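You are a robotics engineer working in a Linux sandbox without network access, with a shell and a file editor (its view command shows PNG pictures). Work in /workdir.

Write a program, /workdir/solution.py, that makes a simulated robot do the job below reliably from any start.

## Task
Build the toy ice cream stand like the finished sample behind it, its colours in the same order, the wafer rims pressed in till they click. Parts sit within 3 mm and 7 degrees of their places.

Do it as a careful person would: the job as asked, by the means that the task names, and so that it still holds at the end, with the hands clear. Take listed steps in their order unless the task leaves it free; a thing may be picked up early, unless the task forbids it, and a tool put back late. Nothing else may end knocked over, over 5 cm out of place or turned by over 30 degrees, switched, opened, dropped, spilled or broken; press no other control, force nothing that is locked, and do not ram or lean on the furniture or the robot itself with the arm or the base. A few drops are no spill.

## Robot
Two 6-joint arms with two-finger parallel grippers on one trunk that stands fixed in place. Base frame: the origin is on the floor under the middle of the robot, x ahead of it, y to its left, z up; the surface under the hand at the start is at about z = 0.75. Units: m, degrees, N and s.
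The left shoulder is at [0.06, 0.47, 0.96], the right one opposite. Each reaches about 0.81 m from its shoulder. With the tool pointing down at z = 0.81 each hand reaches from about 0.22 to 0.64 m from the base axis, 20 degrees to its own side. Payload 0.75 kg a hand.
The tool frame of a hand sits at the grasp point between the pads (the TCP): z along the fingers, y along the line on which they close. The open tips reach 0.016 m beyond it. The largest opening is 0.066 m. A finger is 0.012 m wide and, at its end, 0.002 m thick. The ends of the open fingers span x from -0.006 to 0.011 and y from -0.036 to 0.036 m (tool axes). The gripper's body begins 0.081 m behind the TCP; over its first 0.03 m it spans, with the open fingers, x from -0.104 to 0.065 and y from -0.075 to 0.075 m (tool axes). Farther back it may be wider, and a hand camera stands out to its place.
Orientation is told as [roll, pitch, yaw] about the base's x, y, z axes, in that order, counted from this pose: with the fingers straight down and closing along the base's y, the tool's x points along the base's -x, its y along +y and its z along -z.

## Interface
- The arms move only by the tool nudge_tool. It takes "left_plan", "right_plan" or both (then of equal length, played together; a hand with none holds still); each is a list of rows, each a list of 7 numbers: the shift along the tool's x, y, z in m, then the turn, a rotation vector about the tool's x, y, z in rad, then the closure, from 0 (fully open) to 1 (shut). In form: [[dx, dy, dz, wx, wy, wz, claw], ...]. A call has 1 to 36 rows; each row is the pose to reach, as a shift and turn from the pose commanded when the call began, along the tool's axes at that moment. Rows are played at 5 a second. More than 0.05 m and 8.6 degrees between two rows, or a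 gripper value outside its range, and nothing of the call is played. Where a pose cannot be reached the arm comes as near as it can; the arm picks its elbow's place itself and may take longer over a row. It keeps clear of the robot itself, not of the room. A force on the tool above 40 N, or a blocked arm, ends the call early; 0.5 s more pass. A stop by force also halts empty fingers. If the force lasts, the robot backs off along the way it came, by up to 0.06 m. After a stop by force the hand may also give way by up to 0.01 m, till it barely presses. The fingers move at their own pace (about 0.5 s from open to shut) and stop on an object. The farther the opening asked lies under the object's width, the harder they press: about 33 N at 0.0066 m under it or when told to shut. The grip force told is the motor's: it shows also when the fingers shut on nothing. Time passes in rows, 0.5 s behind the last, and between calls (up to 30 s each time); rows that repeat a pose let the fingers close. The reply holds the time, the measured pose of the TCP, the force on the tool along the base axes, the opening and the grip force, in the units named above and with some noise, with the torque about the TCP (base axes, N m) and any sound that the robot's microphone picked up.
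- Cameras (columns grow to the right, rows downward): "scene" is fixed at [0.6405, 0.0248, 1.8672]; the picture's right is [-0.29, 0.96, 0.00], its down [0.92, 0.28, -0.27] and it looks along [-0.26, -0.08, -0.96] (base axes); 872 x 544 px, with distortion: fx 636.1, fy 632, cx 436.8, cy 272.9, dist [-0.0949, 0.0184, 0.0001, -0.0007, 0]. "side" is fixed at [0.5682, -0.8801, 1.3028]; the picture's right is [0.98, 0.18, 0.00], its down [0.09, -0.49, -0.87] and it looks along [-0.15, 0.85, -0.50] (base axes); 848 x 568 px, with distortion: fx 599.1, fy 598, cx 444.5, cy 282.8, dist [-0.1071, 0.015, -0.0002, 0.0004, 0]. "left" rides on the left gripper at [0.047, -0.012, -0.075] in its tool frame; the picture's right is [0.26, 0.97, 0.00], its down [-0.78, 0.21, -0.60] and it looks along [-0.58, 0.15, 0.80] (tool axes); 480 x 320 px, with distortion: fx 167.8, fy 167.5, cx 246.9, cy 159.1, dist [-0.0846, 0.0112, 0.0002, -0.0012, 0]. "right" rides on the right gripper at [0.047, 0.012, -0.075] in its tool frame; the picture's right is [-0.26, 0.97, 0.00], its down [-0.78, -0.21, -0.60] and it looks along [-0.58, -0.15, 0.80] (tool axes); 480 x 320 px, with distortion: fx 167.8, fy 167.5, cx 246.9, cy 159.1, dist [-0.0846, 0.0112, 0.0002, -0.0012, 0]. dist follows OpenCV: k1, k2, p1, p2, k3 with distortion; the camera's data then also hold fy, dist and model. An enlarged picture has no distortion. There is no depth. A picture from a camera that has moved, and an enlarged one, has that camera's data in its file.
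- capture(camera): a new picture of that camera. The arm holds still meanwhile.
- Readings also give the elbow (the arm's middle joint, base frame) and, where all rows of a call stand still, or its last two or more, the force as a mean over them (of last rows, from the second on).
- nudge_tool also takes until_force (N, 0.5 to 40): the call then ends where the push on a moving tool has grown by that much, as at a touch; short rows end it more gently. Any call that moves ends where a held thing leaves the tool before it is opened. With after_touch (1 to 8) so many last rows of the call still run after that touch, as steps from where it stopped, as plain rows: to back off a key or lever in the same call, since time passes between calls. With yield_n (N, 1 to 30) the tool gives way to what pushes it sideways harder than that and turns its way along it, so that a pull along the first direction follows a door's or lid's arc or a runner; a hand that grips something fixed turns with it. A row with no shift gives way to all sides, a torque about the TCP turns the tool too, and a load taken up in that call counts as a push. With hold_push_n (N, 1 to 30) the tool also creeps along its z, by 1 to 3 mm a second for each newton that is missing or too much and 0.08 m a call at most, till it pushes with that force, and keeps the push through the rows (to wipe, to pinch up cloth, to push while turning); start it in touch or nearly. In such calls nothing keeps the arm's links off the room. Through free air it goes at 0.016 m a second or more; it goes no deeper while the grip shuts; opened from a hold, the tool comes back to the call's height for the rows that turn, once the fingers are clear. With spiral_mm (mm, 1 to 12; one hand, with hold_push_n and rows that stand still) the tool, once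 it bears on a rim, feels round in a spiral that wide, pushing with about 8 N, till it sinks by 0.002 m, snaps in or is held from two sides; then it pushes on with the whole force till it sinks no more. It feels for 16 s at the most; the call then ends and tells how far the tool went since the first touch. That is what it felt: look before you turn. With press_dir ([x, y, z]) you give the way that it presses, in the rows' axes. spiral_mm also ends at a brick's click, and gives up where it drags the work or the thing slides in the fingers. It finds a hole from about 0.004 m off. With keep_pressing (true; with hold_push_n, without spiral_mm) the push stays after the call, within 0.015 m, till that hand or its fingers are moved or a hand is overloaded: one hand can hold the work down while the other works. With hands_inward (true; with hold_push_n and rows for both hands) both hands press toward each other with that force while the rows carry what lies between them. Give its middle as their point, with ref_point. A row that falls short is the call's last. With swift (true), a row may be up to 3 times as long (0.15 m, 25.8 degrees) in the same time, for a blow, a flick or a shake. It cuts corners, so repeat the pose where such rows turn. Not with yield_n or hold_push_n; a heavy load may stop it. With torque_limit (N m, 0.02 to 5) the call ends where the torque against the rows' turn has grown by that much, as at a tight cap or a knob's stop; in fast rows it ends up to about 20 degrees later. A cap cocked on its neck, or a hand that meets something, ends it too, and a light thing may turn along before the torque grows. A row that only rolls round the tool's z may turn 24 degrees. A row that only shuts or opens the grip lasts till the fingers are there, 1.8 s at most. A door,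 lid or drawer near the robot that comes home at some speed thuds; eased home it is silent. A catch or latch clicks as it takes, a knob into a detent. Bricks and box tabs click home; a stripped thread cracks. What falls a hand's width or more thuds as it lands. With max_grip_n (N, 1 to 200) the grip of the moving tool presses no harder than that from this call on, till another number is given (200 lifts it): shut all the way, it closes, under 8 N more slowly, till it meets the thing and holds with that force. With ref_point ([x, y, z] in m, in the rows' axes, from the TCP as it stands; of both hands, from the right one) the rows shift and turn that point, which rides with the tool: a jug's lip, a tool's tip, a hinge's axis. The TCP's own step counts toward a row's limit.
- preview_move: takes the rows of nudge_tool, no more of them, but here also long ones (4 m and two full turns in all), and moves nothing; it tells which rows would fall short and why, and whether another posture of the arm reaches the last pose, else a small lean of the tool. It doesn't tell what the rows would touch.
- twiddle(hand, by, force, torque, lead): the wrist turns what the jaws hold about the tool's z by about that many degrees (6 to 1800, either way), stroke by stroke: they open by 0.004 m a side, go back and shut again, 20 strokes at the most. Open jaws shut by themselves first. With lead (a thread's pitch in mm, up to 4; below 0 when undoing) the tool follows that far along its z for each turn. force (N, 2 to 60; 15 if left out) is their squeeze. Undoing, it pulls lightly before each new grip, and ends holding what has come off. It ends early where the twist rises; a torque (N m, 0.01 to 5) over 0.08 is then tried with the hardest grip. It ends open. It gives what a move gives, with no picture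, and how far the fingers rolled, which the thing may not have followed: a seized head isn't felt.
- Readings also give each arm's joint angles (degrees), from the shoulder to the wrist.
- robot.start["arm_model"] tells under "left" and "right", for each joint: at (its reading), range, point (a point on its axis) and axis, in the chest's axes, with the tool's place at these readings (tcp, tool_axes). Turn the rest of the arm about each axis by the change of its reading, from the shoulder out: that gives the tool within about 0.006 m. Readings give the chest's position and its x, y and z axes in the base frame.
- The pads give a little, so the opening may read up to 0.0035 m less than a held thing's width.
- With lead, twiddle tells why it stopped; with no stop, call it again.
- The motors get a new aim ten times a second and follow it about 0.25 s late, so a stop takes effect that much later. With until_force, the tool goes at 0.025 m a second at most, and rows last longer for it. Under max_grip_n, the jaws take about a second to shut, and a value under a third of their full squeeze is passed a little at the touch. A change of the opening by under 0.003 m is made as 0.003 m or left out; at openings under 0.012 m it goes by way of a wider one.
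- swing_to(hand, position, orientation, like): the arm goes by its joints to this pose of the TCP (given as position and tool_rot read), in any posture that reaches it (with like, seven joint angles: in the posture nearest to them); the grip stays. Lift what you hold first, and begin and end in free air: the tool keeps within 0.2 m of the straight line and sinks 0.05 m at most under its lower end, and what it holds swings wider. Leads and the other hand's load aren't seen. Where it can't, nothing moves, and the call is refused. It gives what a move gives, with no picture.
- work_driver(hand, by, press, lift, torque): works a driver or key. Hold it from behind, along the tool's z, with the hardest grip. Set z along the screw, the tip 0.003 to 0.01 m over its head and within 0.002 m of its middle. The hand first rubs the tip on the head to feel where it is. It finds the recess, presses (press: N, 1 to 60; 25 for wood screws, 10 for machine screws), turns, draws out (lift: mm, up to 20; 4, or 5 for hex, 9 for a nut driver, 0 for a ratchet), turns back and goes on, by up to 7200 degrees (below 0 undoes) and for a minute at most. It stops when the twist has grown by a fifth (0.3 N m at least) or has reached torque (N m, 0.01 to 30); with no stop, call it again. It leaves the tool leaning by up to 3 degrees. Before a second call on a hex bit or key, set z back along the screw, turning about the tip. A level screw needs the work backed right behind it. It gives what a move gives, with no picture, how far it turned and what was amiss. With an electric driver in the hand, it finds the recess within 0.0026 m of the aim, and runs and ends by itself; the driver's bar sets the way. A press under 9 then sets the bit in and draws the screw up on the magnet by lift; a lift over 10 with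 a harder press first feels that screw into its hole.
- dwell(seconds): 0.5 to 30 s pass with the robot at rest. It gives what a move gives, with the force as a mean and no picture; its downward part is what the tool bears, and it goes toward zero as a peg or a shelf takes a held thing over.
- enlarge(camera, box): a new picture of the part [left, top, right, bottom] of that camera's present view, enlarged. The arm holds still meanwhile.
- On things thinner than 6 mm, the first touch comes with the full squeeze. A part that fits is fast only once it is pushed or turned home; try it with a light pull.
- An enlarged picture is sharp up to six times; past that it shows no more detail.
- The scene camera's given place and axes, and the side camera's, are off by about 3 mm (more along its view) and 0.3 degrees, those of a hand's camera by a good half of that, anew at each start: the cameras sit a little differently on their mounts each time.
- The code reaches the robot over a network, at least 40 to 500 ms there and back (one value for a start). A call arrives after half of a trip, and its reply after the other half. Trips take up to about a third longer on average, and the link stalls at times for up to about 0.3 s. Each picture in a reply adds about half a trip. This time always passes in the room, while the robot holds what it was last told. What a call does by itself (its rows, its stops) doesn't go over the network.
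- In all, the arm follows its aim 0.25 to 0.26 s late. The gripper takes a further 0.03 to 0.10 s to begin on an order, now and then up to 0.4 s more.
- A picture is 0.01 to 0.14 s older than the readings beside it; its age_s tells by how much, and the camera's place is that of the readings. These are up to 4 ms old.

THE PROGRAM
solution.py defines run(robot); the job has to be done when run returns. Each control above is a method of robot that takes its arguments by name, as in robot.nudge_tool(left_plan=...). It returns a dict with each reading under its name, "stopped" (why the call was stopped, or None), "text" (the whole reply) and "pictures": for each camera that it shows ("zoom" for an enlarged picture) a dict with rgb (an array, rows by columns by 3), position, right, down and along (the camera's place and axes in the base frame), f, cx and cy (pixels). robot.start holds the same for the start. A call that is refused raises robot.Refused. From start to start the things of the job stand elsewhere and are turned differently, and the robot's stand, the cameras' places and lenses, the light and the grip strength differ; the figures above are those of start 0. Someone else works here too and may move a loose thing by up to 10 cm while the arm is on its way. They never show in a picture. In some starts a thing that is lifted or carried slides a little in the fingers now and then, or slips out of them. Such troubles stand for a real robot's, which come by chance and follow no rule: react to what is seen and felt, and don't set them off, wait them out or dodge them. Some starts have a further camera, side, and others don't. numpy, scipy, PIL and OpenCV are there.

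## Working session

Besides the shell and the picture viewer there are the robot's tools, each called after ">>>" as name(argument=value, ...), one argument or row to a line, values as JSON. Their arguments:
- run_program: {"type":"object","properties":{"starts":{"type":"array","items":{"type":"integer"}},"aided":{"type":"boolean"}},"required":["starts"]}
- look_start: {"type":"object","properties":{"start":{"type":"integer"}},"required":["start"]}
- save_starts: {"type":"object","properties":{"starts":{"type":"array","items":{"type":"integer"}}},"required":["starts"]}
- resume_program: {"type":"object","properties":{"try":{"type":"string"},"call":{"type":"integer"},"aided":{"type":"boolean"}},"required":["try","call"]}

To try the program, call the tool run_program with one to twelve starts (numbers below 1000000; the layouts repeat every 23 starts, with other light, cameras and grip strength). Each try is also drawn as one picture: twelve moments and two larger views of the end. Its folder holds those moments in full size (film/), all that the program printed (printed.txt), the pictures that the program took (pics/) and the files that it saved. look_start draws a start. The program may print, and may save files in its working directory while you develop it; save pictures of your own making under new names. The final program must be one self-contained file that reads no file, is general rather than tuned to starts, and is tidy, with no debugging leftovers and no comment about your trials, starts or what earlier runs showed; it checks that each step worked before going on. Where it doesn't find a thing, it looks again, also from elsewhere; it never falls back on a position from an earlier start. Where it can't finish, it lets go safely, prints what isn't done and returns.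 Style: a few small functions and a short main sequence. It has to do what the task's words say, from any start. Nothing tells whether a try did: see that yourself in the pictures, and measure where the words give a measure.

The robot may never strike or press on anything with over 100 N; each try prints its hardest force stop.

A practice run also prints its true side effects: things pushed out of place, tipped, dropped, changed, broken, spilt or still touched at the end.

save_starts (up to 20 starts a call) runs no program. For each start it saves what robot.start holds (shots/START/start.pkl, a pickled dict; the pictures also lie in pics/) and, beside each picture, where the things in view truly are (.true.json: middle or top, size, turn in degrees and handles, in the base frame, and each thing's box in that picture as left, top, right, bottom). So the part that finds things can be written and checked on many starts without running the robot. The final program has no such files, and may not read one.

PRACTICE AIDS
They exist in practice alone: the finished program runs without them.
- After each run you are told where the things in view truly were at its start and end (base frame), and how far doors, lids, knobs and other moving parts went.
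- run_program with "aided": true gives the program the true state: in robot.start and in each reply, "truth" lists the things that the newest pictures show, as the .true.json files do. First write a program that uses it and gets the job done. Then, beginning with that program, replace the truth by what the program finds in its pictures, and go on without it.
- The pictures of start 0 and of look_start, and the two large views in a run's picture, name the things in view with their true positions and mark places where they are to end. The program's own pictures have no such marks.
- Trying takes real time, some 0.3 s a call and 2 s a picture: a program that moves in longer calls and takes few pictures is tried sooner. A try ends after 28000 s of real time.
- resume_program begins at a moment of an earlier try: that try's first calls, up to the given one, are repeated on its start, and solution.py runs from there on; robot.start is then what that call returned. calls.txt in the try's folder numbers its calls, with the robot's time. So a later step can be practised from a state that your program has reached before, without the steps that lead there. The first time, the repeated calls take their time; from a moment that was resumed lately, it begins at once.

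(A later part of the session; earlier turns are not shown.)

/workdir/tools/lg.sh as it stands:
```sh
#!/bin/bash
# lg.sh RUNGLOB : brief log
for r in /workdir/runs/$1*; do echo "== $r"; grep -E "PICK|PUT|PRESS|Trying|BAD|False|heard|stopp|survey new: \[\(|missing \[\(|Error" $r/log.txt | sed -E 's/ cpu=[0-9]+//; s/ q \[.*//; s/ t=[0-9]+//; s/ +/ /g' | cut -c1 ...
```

```bash
cd /workdir && tools/lg.sh 023_start0 | cut -c1-110; tools/lg.sh 023_start1 | head -30;  tools/lg.sh 023_start6 | grep -E -B1 "False|BAD|Trying|heard"
```

```text
== /workdir/runs/023_start0
#64 PICK pillar red [568.4 -42.7 790.6] tilt 0 left w 23.8 lean -40 tool 40
#79 PUT base [459.2 122.3 753.6]
 sits_at False [-1. 1.8 11.8][-3.4 -2.6 0.3]
 sits_at False [ 4.8 -5.4 11.1][ 3.7 1.6 -0.1]
 sits_at False [-0.9 2.2 11.7][-4.2 -2. 0.4]
 sits_at False [ 4.9 -4.8 10.8][ 3.7 1.8 -0.2]
 sits_at False [-1. 2.5 12. ][-3.7 -2.8 0.6]
Trying again: the pillar does not go in
 #154 survey new: [('pillar', [301.0, 205.0, 790.0], 0)] missing []
#154 PICK pillar red [301.3 205. 789.6] tilt 0 left w 23.8 lean -10 tool 10
#166 PUT base [459.4 121.9 753.6]
 sits_at False [ 0.4 -1.3 2.9][ -0.8 0.5 -179.9]
Trying again: the pillar does not sit in its place
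#188 PICK pillar red [ 292.9 -257.2 790. ] tilt 0 right w 23.8 lean 20 tool 20
#200 PUT base [456.3 -93.6 753.7]
#221 PICK pillar red [458.5 123.7 796.6] tilt 1 left w 23.8 lean 0 tool 1
#230 PICK deck teal [305.7 -0.8 755.6] tilt 0 left w 55.8 lean 10 tool 10
#244 PUT base [457.2 15.3 817.7]
 #250 refit base [-0. 0. 0.][-0. -0. -0.] share 0.00 BAD
 sits_at False [ 0.9 -1.2 5.1][-0.5 -0.1 0.7]
 #265 refit base [-0. 0. 0.][-0. 0. -0.] share 0.00 BAD
 #267 refit base [-0. 0. 0.][-0. 0. -0.] share 0.00 BAD
Trying again: the base is not where it was
 #280 survey new: [('deck', [289.0, -50.0, 755.0], 0)] missing []
#280 PICK deck teal [288.5 -50. 754.7] tilt 0 left w 55.8 lean -10 tool 10
#295 PUT base [457.7 13.9 817.7]
 #299 refit base [-0. 0. 0.][-0. 0. -0.] share 0.00 BAD
 #310 refit base [0. 0. 0.][-0. -0. -0.] share 0.00 BAD
#316 PICK cone brown [318.8 332.6 761.5] tilt 71 left w 54.8 lean 30 tool 41
#328 PUT base [457.9 83.4 775.7]
 sits_at False [ 1.2 -0.9 -1.5][-0.2 -4.1 61.4]
Trying again: the cone does not sit in its place
#341 PICK cone brown [457. 171. 761.3] tilt 72 left w 54.8 lean 40 tool 32
#353 PUT base [455.8 -52.8 775.8]
#368 PICK cone brown [457.9 81.8 808.9] tilt 4 left w 47.5 lean 10 tool 6
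 sits_at False [ 7.4 -2.8 -4.8][-11.9 -2.5 59.6]
#385 PUT base [458.3 83.8 775.7]
 sits_at False [ 4.7 -3.6 0.9][-0.9 0.4 -0. ]
 sits_at False [ 7.6 0.5 -0.6][-0.6 -1.4 0.2]
Trying again: the cone does not sit in the fingers as it should
 #431 survey new: [('cone', [296.0, 359.0, 762.0], 72)] missing []
#431 PICK cone brown [295.6 359.3 762.4] tilt 72 left w 54.8 lean -40 tool 32
#442 PUT base [458.2 83.1 775.8]
 sits_at False [-0.1 1.3 -3.7][1.7 1.1 0.1]
 sits_at False [ 2.1 -0.3 -6.4][-5. -4.4 61.7]
Trying again: the cone does not sit in its place
#464 PICK cone brown [458.5 81.7 804.1] tilt 6 left w 47.5 lean 0 tool 6
 sits_at False [4.2 9.6 1. ][ -6.6 -19.2 57.5]
#481 PUT base [457.9 83. 775.9]
 sits_at False [ -5.8 -15.8 -3.8][-16.1 2.5 -4.2]
 sits_at False [ 5.8 6. 21.3][-2.5 -8.1 -1.1]
Trying again: the cone does not sit in the fingers as it should
 #526 survey new: [('cone', [610.0, 433.0, 761.0], 72)] missing []
#526 PICK cone brown [610.1 433. 761.4] tilt 72 left w 54.8 lean -30 tool 42
#537 PUT base [458.7 15. 775.9]
 sits_at False [ 0.6 0.8 -6.8][-0.3 -1.7 0.4]
 sits_at False [-3.2 1.3 -4.4][ 3.8 -7.2 119.6]
Trying again: the cone does not sit in its place
 #564 survey new: [('cone', [458.0, 14.0, 811.0], 1)] missing []
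#564 PICK cone brown [457.7 14.1 811. ] tilt 1 right w 47.5 lean 30 tool 29
#575 PICK rim tan [377.1 401.2 758.4] tilt 0 left w 50.9 lean 0 tool 0
#587 PUT None [330. -1.8 750. ]
#605 PICK rim tan [382.2 315.2 758.7] tilt 0 left w 50.9 lean 0 tool 0
#616 PUT None [290. 298.2 750. ]
#630 PICK rim tan [349.5 229.2 758.5] tilt 0 left w 50.9 lean -10 tool 10
#641 PUT base [457.1 14.7 837.2]
#653 PRESS 0
 #663 {} None heard: snap
#667 PICK rim tan [334.9 -1. 760.3] tilt 1 right w 50.9 lean 10 tool 9
#684 PUT base [457.7 -54.1 837.2]
#696 PRESS 1
 #704 {} None heard: snap
#708 PICK scoop green [ 387.7 -236.3 776.4] tilt 0 right w 47.0 lean 20 tool 20
#719 PUT base [457.7 15.3 839.9]
#737 PICK scoop purple [ 601.3 -413.5 776.8] tilt 0 right w 47.0 lean 20 tool 20
#749 PUT base [456.8 -53. 840. ]
      TRUE base [0.456, 0.017, 0.758] -91.0 de(0,-0,73;0,0) pi(108,-0,44;0,0) pi(-108,0,44;0,0) co(68,-1,61;0,
== /workdir/runs/023_start1
#64 PICK scoop green [634.8 -60.4 776.7] tilt 0 right w 47.0 lean 40 tool 40
#81 PUT None [289.6 4.4 750. ]
#95 PICK scoop purple [615.7 111. 777.4] tilt 0 left w 47.0 lean 30 tool 30
#108 PUT None [409.5 -95.3 750. ]
#123 PICK pillar red [ 457.6 -185.1 790.5] tilt 0 right w 23.8 lean 0 tool 0
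#135 PUT None [330. -45.3 750. ]
#149 PICK pillar red [ 614.2 -304.9 789.3] tilt 0 right w 23.8 lean -10 tool 10
#162 PUT base [506.3 -54.2 754.9]
 sits_at False [-0.4 -2.8 4.8][-0.7 -0.2 0.2]
 sits_at False [-0.1 1.4 4.7][-0. -0.1 0.3]
 sits_at False [ 3. -2.2 5.4][-0. -0.1 0.4]
 sits_at False [-0.4 0.7 4.8][-0.3 -0.1 -0.1]
 sits_at False [ 1.5 -0.8 5.1][-0.4 0.2 0.5]
 sits_at False [1.2 1.3 5.3][-0.3 0.1 0.1]
Trying again: the pillar does not go in
 #259 survey new: [('pillar', [373.0, -245.0, 790.0], 0)] missing []
#259 PICK pillar red [330. -45. 791.2] tilt 0 left w 23.8 lean -10 tool 10
#272 PUT base [505.3 162.3 754.5]
 sits_at False [-4.6 -3.8 -0.1][ 2.5 2.5 -60.2]
Trying again: the pillar does not sit in its place
 #297 survey new: [('pillar', [511.0, 155.0, 790.0], 0)] missing []
#297 PICK pillar red [ 373. -244.6 789.7] tilt 0 right w 23.8 lean 20 tool 20
#310 PUT base [507.2 -54. 754.4]
#327 PICK pillar red [511.3 154.6 790.3] tilt 0 left w 23.8 lean 0 tool 0
 #332 refit pillar [-0. 0. 0.][-0. 0. -0.] share 0.05 BAD
Trying again: the pillar is not where it was
 #337 survey new: [('pillar', [511.0, 152.0, 790.0], 0)] missing []
#337 PICK pillar red [510.8 152.3 790.3] tilt 0 left w 23.8 lean 10 tool 10
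 #346 refit pillar [ 0. 0. -0.][ 0. -0. -0.] share 0.19 BAD
#138 PUT base [506.2 -58.3 754.4]
 sits_at False [1.1 3.1 9.7][-0.3 -0.7 -0.1]
 sits_at False [3.1 4. 8.9][-0.1 -0.3 -0. ]
 sits_at False [2.1 3.2 8.4][ 0.3 -0.8 0. ]
 sits_at False [1. 2.5 7.6][-0.5 -0.7 0. ]
 sits_at False [2. 1.3 6.1][ 0.4 -0.7 -0.1]
 sits_at False [0.2 4.7 5.7][ 0.4 -0.5 0.1]
Trying again: the pillar does not go in
--
#278 PUT base [505.7 49.7 818.4]
 #283 refit base [-0. 0. 0.][ 0. -0. -0.] share 0.00 BAD
--
#404 PRESS 1
 #417 {} None heard: snap
--
#449 PRESS 0
 #458 {} None heard: snap
--
#493 PRESS -1
 #502 {} None heard: snap
```

```bash
cd /workdir && wc -l src/*.py dev/hooks.py
```

```text
    88 src/geo0.py
    62 src/kin0.py
  1638 src/lib.py
   272 src/p1_geometry.py
   245 src/p2_pictures.py
   216 src/p3_arm.py
   160 src/p4_finding.py
    60 src/p5_calibration.py
   193 src/p6_planning.py
   195 src/p7_world.py
   297 src/p8_job.py
   123 dev/hooks.py
  3549 total
```

```bash
cd /workdir && cat src/p0*.py src/p1_*.py src/p2_*.py 2>/dev/null
```

```text
"""Builds the toy ice cream stand like the sample behind it.

The overhead camera finds the parts.  The hand cameras tell where a hand truly is and how a part
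sits in its fingers, by fitting the parts' known outlines to the picture.  Every grasp is planned
together with its placement, so that the arm can reach both and touches nothing else.
"""
import copy
import functools
import itertools

import cv2
import numpy as np
from scipy.optimize import least_squares, linear_sum_assignment
from scipy.spatial.distance import cdist
from scipy.spatial.transform import Rotation

MM, DEG, TINY = 1e-3, np.pi / 180, 1e-5
TABLE = 0.75
ORIGIN, UP = np.zeros(3), np.array([0.0, 0.0, 1.0])


class Failed(Exception):
    """A step did not work out."""


# ---------------------------------------------------------------- poses

def norm(v):
    return np.linalg.norm(v, axis=-1)


def unit(v):
    return v / np.maximum(norm(v), 1e-12)[..., None]


def turn(vector):
    """Rotation matrices of rotation vectors."""
    vector = np.array(vector, float)
    return Rotation.from_rotvec(vector.reshape(-1, 3)).as_matrix().reshape(vector.shape + (3,))


def rx(angle):
    return turn(np.multiply.outer(angle, [1, 0, 0]))


def ry(angle):
    return turn(np.multiply.outer(angle, [0, 1, 0]))


def rz(angle):
    return turn(np.multiply.outer(angle, UP))


def pose(R=np.eye(3), p=(0, 0, 0)):
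    T = np.zeros(np.broadcast_shapes(np.shape(R)[:-2], np.shape(p)[:-1]) + (4, 4))
    T[..., :3, :3], T[..., :3, 3], T[..., 3, 3] = R, p, 1
    return T


def shift(x=0.0, y=0.0, z=0.0):
    return pose(p=(x, y, z))


def above(T, height):
    return pose(p=np.multiply.outer(height, UP)) @ T


inv = np.linalg.inv


def apply(T, points):
    """Points moved by a pose, or by each of many poses."""
    return points @ np.swapaxes(T[..., :3, :3], -1, -2) + (T[..., None, :3, 3] if T.ndim > 2 else T[:3, 3])


def twist(x, pivot=ORIGIN):
    """The motion that turns by x[3:] about the pivot and shifts by x[:3]."""
    R = turn(x[..., 3:])
    return pose(R, pivot + x[..., :3] - R @ pivot)


def untwist(T, pivot=ORIGIN):
    return np.r_[apply(T, pivot) - pivot, Rotation.from_matrix(T[:3, :3]).as_rotvec()]


def apart(A, B):
    """Distance and angle between two poses."""
    x = untwist(B @ inv(A), A[:3, 3])
    return norm(x[:3]), norm(x[3:])


def tilt_of(T):
    return np.arccos(np.clip(T[..., 2, 2], -1, 1))


def wrap(angle):
    return (angle + np.pi) % (2 * np.pi) - np.pi


# ---------------------------------------------------------------- shapes (sizes in mm)

def ring(n, radius, z, x=0):
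    a = np.arange(n) * 2 * np.pi / n
    return np.c_[x + radius * np.cos(a), radius * np.sin(a), np.full(n, z)] * MM


def hexagon(flats, z, x=0):
    return ring(6, flats / np.sqrt(3), z, x)


def oblong(x0, x1, y0, y1, z):
    return np.array([(x1, y1, z), (x0, y1, z), (x0, y0, z), (x1, y0, z)]) * MM


def octagon(length, width, cut, z):
    a, b = length / 2, width / 2
    half = [(a, b - cut), (a - cut, b), (cut - a, b), (-a, b - cut)]
    return np.array([(s * x, s * y, z) for s in (1, -1) for x, y in half]) * MM


class Solid:
    """A convex body through a stack of outlines.  An edge is its two ends and two face normals."""

    def __init__(self, *outlines):
        V = np.array(outlines)
        W = np.roll(V, -1, 1)
        side = unit(np.cross(W[1:] - V[:-1], V[1:] - W[:-1]))
        cap = np.broadcast_to(UP, V[:1].shape)
        faces = np.concatenate([-cap, side, cap])
        normals = np.vstack([-UP, side.reshape(-1, 3), UP])
        anchors = np.vstack([V[0, 0], V[:-1].reshape(-1, 3), V[-1, 0]])
        self.normals, self.offsets = normals, (normals * anchors).sum(1)
        self.corners = V.reshape(-1, 3)
        self.middle = self.corners.mean(0)
        self.radius = norm(self.corners - self.middle).max()
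        self.edges = np.concatenate([np.stack([V, W, faces[:-1], faces[1:]], 2).reshape(-1, 4, 3),
                                     np.stack([V[:-1], V[1:], side, np.roll(side, 1, 1)], 2).reshape(-1, 4, 3)])

    def distance(self, points):
        return (points @ self.normals.T - self.offsets).max(-1)


def box(x0, x1, y0, y1, z0, z1):
    return Solid(oblong(x0, x1, y0, y1, z0), oblong(x0, x1, y0, y1, z1))


def lathe(n, *profile):
    return Solid(*[ring(n, radius, z) for radius, z in profile])


def hexagonal(*profile):
    return Solid(*[hexagon(flats, z) for flats, z in profile])


def hole_edges(outline):
    ends, up = np.roll(outline, -1, 0), np.broadcast_to(UP, outline.shape)
    return np.stack([outline, ends, up, unit(np.cross(up, ends - outline))], 1)


class Shape:
    """Solids with holes in their top, and points along the edges that show in pictures."""

    def __init__(self, solids, holes=(), step=2.5, top_only=False):
        self.solids, self.holes = solids, holes
        self.corners = np.vstack([s.corners for s in solids])
        self.middle = (self.corners.min(0) + self.corners.max(0)) / 2
        self.radius = norm(self.corners - self.middle).max()
        E = np.concatenate([s.edges for s in solids] + [hole_edges(h) for h in holes])
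        if top_only:
            E = E[E[:, :2, 2].min(1) > self.corners[:, 2].max() - 1e-5]
        counts = np.maximum(1, np.round(norm(E[:, 1] - E[:, 0]) / (step * MM))).astype(int)
        t = np.concatenate([(np.arange(n) + .5) / n for n in counts])[:, None]
        E = np.repeat(E, counts, 0)
        self.points, self.along = E[:, 0] * (1 - t) + E[:, 1] * t, unit(E[:, 1] - E[:, 0])
        self.faces = E[:, 2:]
        self.sharp = (E[:, 2] * E[:, 3]).sum(1) < .7
        self.skin = self.surface_points()

    def distance(self, points):
        return np.min([s.distance(points) for s in self.solids], 0)

    def surface_points(self, cell=6 * MM):
        """Points about a cell apart all over the surface, for keeping clear of it."""
        low, high = self.corners.min(0), self.corners.max(0)
        grid = np.stack(np.meshgrid(*[np.linspace(a, b, int((b - a) / cell) + 2) for a, b in zip(low, high)]), -1)
        found = [self.corners]
        for solid in self.solids:
            P = grid.reshape(-1, 3)
            P = P[np.abs(solid.distance(P)) < cell * .7]
            for _ in range(3):
                gaps = P @ solid.normals.T - solid.offsets
                P = P - solid.normals[gaps.argmax(1)] * gaps.max(1)[:, None]
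            found.append(P)
        P = np.vstack(found)
        return P[np.unique(np.round(P / (cell * .6)), axis=0, return_index=True)[1]]


SOCKET_X, CONE_X = 108, 68
SHAPES = {
    'base': Shape([Solid(octagon(260, 92, 12, 0), octagon(260, 92, 12, 16))],
                  [hexagon(25, 16, x) for x in (-SOCKET_X, SOCKET_X)], 4, top_only=True),
    'deck': Shape([Solid(octagon(244, 55.8, 8, 0), octagon(244, 55.8, 8, 10))],
                  [hexagon(36, 10, x) for x in (-CONE_X, 0, CONE_X)]
                  + [ring(16, 6.8, 10, x) for x in (-SOCKET_X, SOCKET_X)], 4),
    'pillar': Shape([hexagonal((23.8, 0), (23.8, 63.2), (22.5, 63.9)), lathe(16, (6, 63.9), (6, 77), (4.05, 80))]),
    'cone': Shape([hexagonal((1.6, 0), (47.5, 69.5))], [hexagon(42, 69.5)]),
    'rim': Shape([hexagonal((34.8, 0), (41.6, 8.4)), hexagonal((50.9, 8.4), (50.9, 16), (49, 17))],
                 [ring(16, 8.5, 17)]),
    'scoop': Shape([lathe(24, *[(22.85 * np.cos(a), 28.9 + 22.85 * np.sin(a)) for a in np.arange(-24, 90, 12) * DEG]),
                    lathe(22, *[(np.tile([r + tooth, r - tooth], 11), z)
                                for r, tooth, z in ((21.1, 1, 14.05), (23.5, 1.15, 17), (23.3, .8, 23), (22, 0, 26))]),
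                    lathe(16, (4.55, 0), (6.35, 2), (6.35, 14.05))], step=3),
    'rack': Shape([box(-108, 108, -28, 28, 56, 66), box(-108, 108, -42, 42, 0, 6),
                   box(-108, -98, -28, 28, 6, 56), box(98, 108, -28, 28, 6, 56)],
                  [hexagon(36, 66, x) for x in (-CONE_X, 0, CONE_X)], 5),
    'board': Shape([box(-108, 108, -32, 32, 0, 19)], [ring(16, 7, 19, x) for x in (-CONE_X, 0, CONE_X)], 5),
    'plinth': Shape([box(-145, 145, -55, 55, 0, 50)], step=6),
}


TIP = 16.5 * MM


@functools.cache
def hand_shape(gap):
    """The gripper in its tool frame, with the fingertips this many mm apart."""
    sections = [(-70, -24, 29, 8.2, 26), (-48, -23, 29, 6.1, 25.5), (-20, -13.5, 19, 3.5, 17.5), (16.5, -.5, 10, 0, 2)]
    fingers = [Solid(*[oblong(x0, x1, *sorted((s * (gap / 2 + y0), s * (gap / 2 + y1))), z) for z, x0, x1, y0, y1 in sections])
               for s in (1, -1)]
    pads = [box(-6, 6, y, y + 3, -16, 16) for y in (gap / 2, -gap / 2 - 3)]
    return fingers + pads + [box(-24, 24, -79, 79, -96, -65), box(-38, 34, -64, 64, -100, -86), box(20, 69, -29, 29, -96, -61),
                             box(-113, -30, -28, 28, -140, -86), box(-39, 29, -39, 39, -225, -96)]


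class Thing:
    def __init__(self, kind, T, colour=None):
        self.kind, self.T, self.shape = kind, T, SHAPES[kind]
        self.colour = colour or COLOUR_OF[kind]

    @property
    def middle(self):
        return apply(self.T, self.shape.middle)

    def at(self, T):
        return Thing(self.kind, T, self.colour)

    def sits_at(self, T, beside, higher):
        """Whether its middle is no farther beside where it would be at T, and no corner farther above or below."""
        off = apply(self.T, self.shape.corners) - apply(T, self.shape.corners)
        return norm((self.middle - apply(T, self.shape.middle))[:2]) < beside and np.abs(off[:, 2]).max() < higher


COLOUR_OF = {'base': 'white', 'deck': 'teal', 'pillar': 'red', 'cone': 'brown', 'rim': 'tan',
             'rack': 'wood', 'board': 'wood', 'plinth': 'wood'}
FLAVOURS = ('pink', 'green', 'purple')

# Where each part belongs, in the frame of the base.
PILLAR_Z, DECK_Z, CONE_Z, RIM_Z, SCOOP_Z = np.array([4, 68, 26, 87.1, 89.7]) * MM


def place_of(kind, slot):
    across = {'pillar': SOCKET_X, 'deck': 0}.get(kind, CONE_X) * slot * MM
    return shift(across, 0, {'pillar': PILLAR_Z, 'deck': DECK_Z, 'cone': CONE_Z, 'rim': RIM_Z, 'scoop': SCOOP_Z}[kind])


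def sample_things(T, flavours=('any',) * 3):
    """The finished stand on its plinth."""
    base = T @ shift(z=50 * MM)
    things = [Thing('plinth', T), Thing('base', base)]
    things += [Thing(kind, base @ place_of(kind, slot)) for kind, slots in
               (('pillar', (-1, 1)), ('deck', (0,)), ('cone', (-1, 0, 1)), ('rim', (-1, 0, 1))) for slot in slots]
    return things + [Thing('scoop', base @ place_of('scoop', slot), f) for slot, f in zip((-1, 0, 1), flavours)]


# ---------------------------------------------------------------- pictures

# log(red/green), log(blue/green) and log brightness against the table's; spread of the brightness below and above
PALETTE = {
    'table': (0, 0, 0, .6, .15), 'shade': (-.03, .1, -1.2, .7, .5), 'mat': (-.24, .03, -.1, .5, .3),
    'white': (-.05, .1, .25, .12, .3), 'teal': (-.8, .17, -.5, .6, .4), 'red': (.95, -.03, -.85, .6, .4),
    'brown': (.42, -.15, -1.1, 1., .25), 'tan': (.15, -.27, -.18, .3, .25), 'wood': (.2, -.19, -.55, .6, .17),
    'pink': (.46, .3, -.15, .6, .3), 'green': (-.45, -.24, -.25, .45, .3), 'purple': (.24, .73, -.45, .6, .4),
    'toy': (-.66, -.52, -.8, .6, .3), 'yellow': (.08, -1.1, -.5, .6, .4),
}
BACKGROUND = ('table', 'shade', 'mat')


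def kindred(colour):
    return {'tan': ('tan', 'wood'), 'wood': ('tan', 'wood'), 'any': FLAVOURS}.get(colour, (colour,))


def colour_shares(rgb, table):
    """For each pixel, how likely it is to be of each colour of the palette."""
    rel = np.log(rgb + 3) - np.log(table + 3).astype(np.float32)
    u, v, bright = rel[..., 0] - rel[..., 1], rel[..., 2] - rel[..., 1], rel.mean(-1)
    grain = .035 + 1.2 / (rgb.mean(-1) + 8)
    odds = {}
    for name, (cu, cv, level, below, above) in PALETTE.items():
        size = float(np.hypot(cu, cv))
        a, b = (cu / size, cv / size) if size else (1, 0)
        along, across = grain + .2 * size, grain + .07 * size
        far = (((u - cu) * a + (v - cv) * b) / along) ** 2 + (((v - cv) * a - (u - cu) * b) / across) ** 2
        far += ((bright - level) / np.where(bright < level, np.float32(below), np.float32(above))) ** 2
        odds[name] = (1 + far / 8) ** -5.5 / (along * across * (below + above))
    total = sum(odds.values())
    return {name: share / total for name, share in odds.items()}


class View:
    """A picture.  T is its camera's pose, q the joint angles of a hand camera's arm, blind what the fingers hide."""

    def __init__(self, picture, camera=None):
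        self.rgb = picture['rgb'].astype(np.float32)
        self.size = np.array(self.rgb.shape[1::-1])
        U, _, Vt = np.linalg.svd(np.c_[picture['right'], picture['down'], picture['along']])
        self.T = pose(U @ Vt, picture['position'])
        self.focal = np.array([picture['f'], picture.get('fy', picture['f'])])
        self.centre = np.array([picture['cx'], picture['cy']])
        self.dist = np.array(picture.get('dist', np.zeros(5)), float)
        self.camera, self.q = camera, None
        self.table, self.blind, self.memory = camera and camera.table, np.zeros(self.rgb.shape[:2], np.uint8), {}

    @property
    def eye(self):
        return self.T[:3, 3]

    def project(self, points):
        Q = (points - self.eye) @ self.T[:3, :3]
        depth = np.maximum(Q[..., 2], 1e-3)
        x, y = np.clip(Q[..., 0] / depth, -3, 3), np.clip(Q[..., 1] / depth, -3, 3)
        r = x * x + y * y
        k1, k2, p1, p2, _ = self.dist
        k = 1 + k1 * r + k2 * r * r
        bent = np.stack([x * k + 2 * p1 * x * y + p2 * (r + 2 * x * x), y * k + p1 * (r + 2 * y * y) + 2 * p2 * x * y], -1)
        return bent * self.focal + self.centre

    def ground(self, pixels, z):
        """The points at height z that these pixels show."""
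        flat = (np.reshape(pixels, (-1, 1, 2)) - self.centre) / self.focal
        flat = cv2.undistortPoints(flat, np.eye(3), self.dist)[:, 0]
        rays = np.c_[flat, np.ones(len(flat))] @ self.T[:3, :3].T
        return self.eye + rays * ((z - self.eye[2]) / rays[:, 2])[:, None]

    def shows(self, pixels, margin=3):
        inside = ((pixels > margin) & (pixels < self.size - 1 - margin)).all(-1)
        return inside & (self.lookup(self.blind, pixels) == 0)

    def lookup(self, image, pixels):
        index = np.clip(np.round(pixels), 0, self.size - 1).astype(int)
        return image[index[..., 1], index[..., 0]]

    def scale(self, point):
        """Pixels to the metre at this point."""
        return self.focal[0] / norm(point - self.eye)

    def share(self, *colours):
        """How likely each pixel is to be of one of these colours."""
        if 'shares' not in self.memory:
            self.memory['shares'] = colour_shares(cv2.GaussianBlur(self.rgb, (0, 0), .7), self.table)
        if colours not in self.memory:
            self.memory[colours] = sum(self.memory['shares'][colour] for colour in colours)
        return self.memory[colours]

    def around(self, pixel, factor, size):
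        """A smaller view, scaled by factor, with this pixel in its middle."""
        part = copy.copy(self)
        part.size = np.array(size)
        offset = part.size // 2 - pixel * factor
        part.focal, part.centre = self.focal * factor, self.centre * factor + offset
        part.blind = np.zeros(part.size[::-1], np.uint8)
        return part

    def lit(self, things):
        """Takes the colour of the bare table top as the measure of all colours, if enough of it shows."""
        grid = np.stack(np.meshgrid(np.arange(.26, .7, .012), np.arange(-.42, .42, .012), [TABLE]), -1).reshape(-1, 3)
        pixels = self.project(grid)
        colours = self.lookup(self.rgb, pixels[self.shows(pixels) & ~hidden(grid, self.eye, things, .01)])
        if len(colours) < 150:
            colours = self.rgb[self.blind == 0] if self.table is None else np.array([self.table])
        self.table = self.camera.table = np.median(colours[colours[:, 1] >= np.percentile(colours[:, 1], 35)], 0)
        return self

    def paint(self, solids, T, mask=None):
        """The mask of what these solids cover."""
        mask = np.zeros_like(self.blind) if mask is None else mask
        for solid in solids:
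            points = apply(T, np.linspace(solid.edges[:, 0], solid.edges[:, 1], 4).reshape(-1, 3))
            points = points[(points - self.eye) @ self.T[:3, 2] > .005]
            if len(points):
                cv2.fillConvexPoly(mask, cv2.convexHull(np.round(self.project(points) * 4).astype(np.int32)), 1, shift=2)
        return mask


def hidden(points, eye, things, grow=0.0):
    """Which of the points lie behind one of the things."""
    out = np.zeros(len(points), bool)
    for thing in things:
        back = inv(thing.T)
        P = apply(back, points)
        rays = apply(back, eye) - P
        length, rays = norm(rays), unit(rays)
        for solid in thing.shape.solids:
            nearest = P + rays * np.clip(((solid.middle - P) * rays).sum(1), 0, length)[:, None]
            i = np.flatnonzero(norm(nearest - solid.middle) < solid.radius + grow)
            if len(i):
                slope = rays[i] @ solid.normals.T
                t = (solid.offsets + grow - P[i] @ solid.normals.T) / np.where(np.abs(slope) < 1e-9, 1e-9, slope)
                out[i] |= np.where(slope < 0, t, 0).max(1) < np.minimum(np.where(slope >= 0, t, 9).min(1), length[i])
    return out


class Outline:
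    """The edge points of a thing that a view should show: each with its pixel, its outward normal
    in the picture, and whether it borders on the background (else it is a crease)."""

    def __init__(self, thing, view, others=()):
        shape, R = thing.shape, thing.T[:3, :3]
        facing = (unit(apply(inv(thing.T), view.eye) - shape.points)[:, None] * shape.faces).sum(2)
        turning = facing.prod(1) < 0
        i = np.flatnonzero(turning | (shape.sharp & (facing.min(1) > .2)) | (thing.kind == 'base'))
        i = i[view.shows(view.project(apply(thing.T, shape.points[i])))]
        points = apply(thing.T, shape.points[i])
        seen = ~hidden(points, view.eye, [thing], -.2 * MM) & ~hidden(points, view.eye, others, .7 * MM)
        i, self.points = i[seen], points[seen]
        self.pixels = view.project(self.points)
        along = view.project(self.points + shape.along[i] @ R.T * 1e-4) - self.pixels
        self.length = np.clip(norm(along) / 1e-4 / view.scale(self.points), 0, 1)
        outward = view.project(self.points + shape.faces[i].sum(1) @ R.T * 1e-4) - self.pixels
        normals = unit(along)[:, ::-1] * [1, -1]
        self.normals = normals * np.where((outward * normals).sum(1) < 0, -1, 1)[:, None]
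        beyond = self.points + unit(self.points - view.eye) * .15
        before_itself = hidden(beyond + unit(shape.faces[i].sum(1) @ R.T) * 2 * MM, view.eye, [thing])
        self.border = turning[i] & ~before_itself
        self.colours = ('red', 'brown') if thing.colour == 'red' else kindred(thing.colour)
        if thing.kind == 'base':
            self.border[:] = True

    def measure(self, view, reach):
        """How far along each normal the edge truly lies, and how clearly it shows (0 to 1)."""
        steps = np.arange(-reach - 2.5, reach + 2.6, .5)
        sideways = self.normals[:, ::-1] * [1, -1]
        lines = (self.pixels[:, None] + steps[:, None] * self.normals[:, None]).astype(np.float32)

        def read(image, side=0):
            return cv2.remap(image, lines + side * sideways[:, None].astype(np.float32), None, cv2.INTER_LINEAR,
                             borderMode=cv2.BORDER_REPLICATE)

        profile = sum(read(view.rgb, side) for side in (-1, 0, 1)) / 3
        slope = norm(profile[:, 5:-2] - profile[:, 2:-5])
        own = read(view.share(*self.colours))
        inner, outer = np.maximum(own[:, :-7], own[:, 1:-6]), np.minimum(own[:, 7:], own[:, 6:-1])
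        fitting = np.where(self.border[:, None], inner * (1 - .85 * outer), .5 * np.maximum(inner, outer) * (reach < 4))
        places = (steps[3:-4] + steps[4:-3]) / 2
        left, mid, right = slope[:, :-2], slope[:, 1:-1], slope[:, 2:]
        clear = (mid >= np.maximum(left, right)) * (fitting[:, 1:-1] * mid ** 2 / (mid ** 2 + 12 ** 2))
        best = (clear * np.exp(-.5 * (places[1:-1] / (reach + 1)) ** 2) * mid ** .3).argmax(1)
        left, mid, right, clear = (a[np.arange(len(a)), best] for a in (left, mid, right, clear))
        return places[1:-1][best] + .25 * (left - right) / np.minimum(left - 2 * mid + right, -1e-6) * (clear > 0), clear


def edge_rows(thing, view, others, reach, motions):
    """One row for each edge point: how far the motions (each of size TINY) shift it in the picture, how far
    it is off, its weight, and whether it is on the border and shows clearly."""
    line = Outline(thing, view, [t for t in others if t is not thing])
    if not len(line.points):
        return np.zeros((0, len(motions) + 4))
    slopes = ((view.project(apply(motions, line.points)) - line.pixels) * line.normals).sum(2).T / TINY
    offsets, clear = line.measure(view, reach)
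    density = np.clip(view.scale(line.points) * line.length * MM, .05, 1)
    return np.c_[slopes, offsets, clear * density, line.border, clear > .15]


def best_step(rows, reach, spread, so_far):
    """The step that fits most of the rows, and which of them it fits."""
    J, offsets, weights = rows[:, :-4], rows[:, -4], rows[:, -3]
    x, prior = np.zeros(len(spread)), np.diag(1 / np.square(spread))
    for width in (reach, reach * .6, reach * .4, reach * .4):
        w = weights / (1 + ((offsets - J @ x) / width) ** 2) ** 2 / (.5 + .15 * reach) ** 2
        x = np.linalg.solve(J.T @ (J * w[:, None]) + prior, J.T @ (w * offsets) - prior @ so_far)
    return x, (np.abs(offsets - J @ x) < 1.2) & (rows[:, -1] > 0)


def align(things, views, frame, spread, others=(), reaches=(6, 4, 3, 2, 1.5), start=np.eye(4)):
    """The motion that lays the things' edges on those in the views; spread says how far it is expected to go,
    along and about the frame's axes.  Also returned: the share of their border that was found in place."""
    motion, jolts = start, frame @ twist(np.eye(6) * TINY) @ inv(frame)
    for reach in reaches:
        moved = [t.at(motion @ t.T) for t in things]
        rows = np.vstack([edge_rows(thing, view, moved + list(others), reach, jolts) for view in views for thing in moved])
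        x, found = best_step(rows, reach, spread, untwist(inv(frame) @ motion @ frame))
        motion = frame @ twist(x) @ inv(frame) @ motion
    return motion, (found * rows[:, -2]).sum() / max(rows[:, -2].sum(), 15)


def rough_align(things, view, frame, spread, others=(), rounds=4, tries=600):
    """A first guess for align where the things may be far off: the motion, among many drawn from
    the spread, that puts their colours inside their outlines and other colours outside."""
    rng = np.random.default_rng(0)
    best, width = np.zeros(6), np.array(spread, float)
    for _ in range(rounds):
        moved = [t.at(frame @ twist(best) @ inv(frame) @ t.T) for t in things]
        draws = best + np.vstack([np.zeros(6), rng.normal(size=(tries, 6)) * width])
        motions = frame @ twist(draws) @ inv(frame @ twist(best))
        score = -.3 * np.square(draws / spread).sum(1)
        for thing in moved:
            line = Outline(thing, view, [t for t in moved if t is not thing] + list(others))
            i = np.flatnonzero(line.border)
            i = i[::len(i) // 50 + 1]
            if len(i):
                blur = np.clip(norm(width[:3]) * view.scale(thing.middle) * .15 + norm(width[3:]) * 12, 1, 5)
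                own = cv2.GaussianBlur(view.share(*line.colours), (0, 0), blur)
                pixels, step = view.project(apply(motions, line.points[i])), line.normals[i] * (1 + blur)
                gain = view.lookup(own, pixels - step) - view.lookup(own, pixels + step)
                score += (gain * view.shows(pixels)).sum(1)
        elite = draws[np.argsort(-score)[:12]]
        best, width = elite[0], np.maximum(elite.std(0) * .6, width * .4)
    return frame @ twist(best) @ inv(frame)
```

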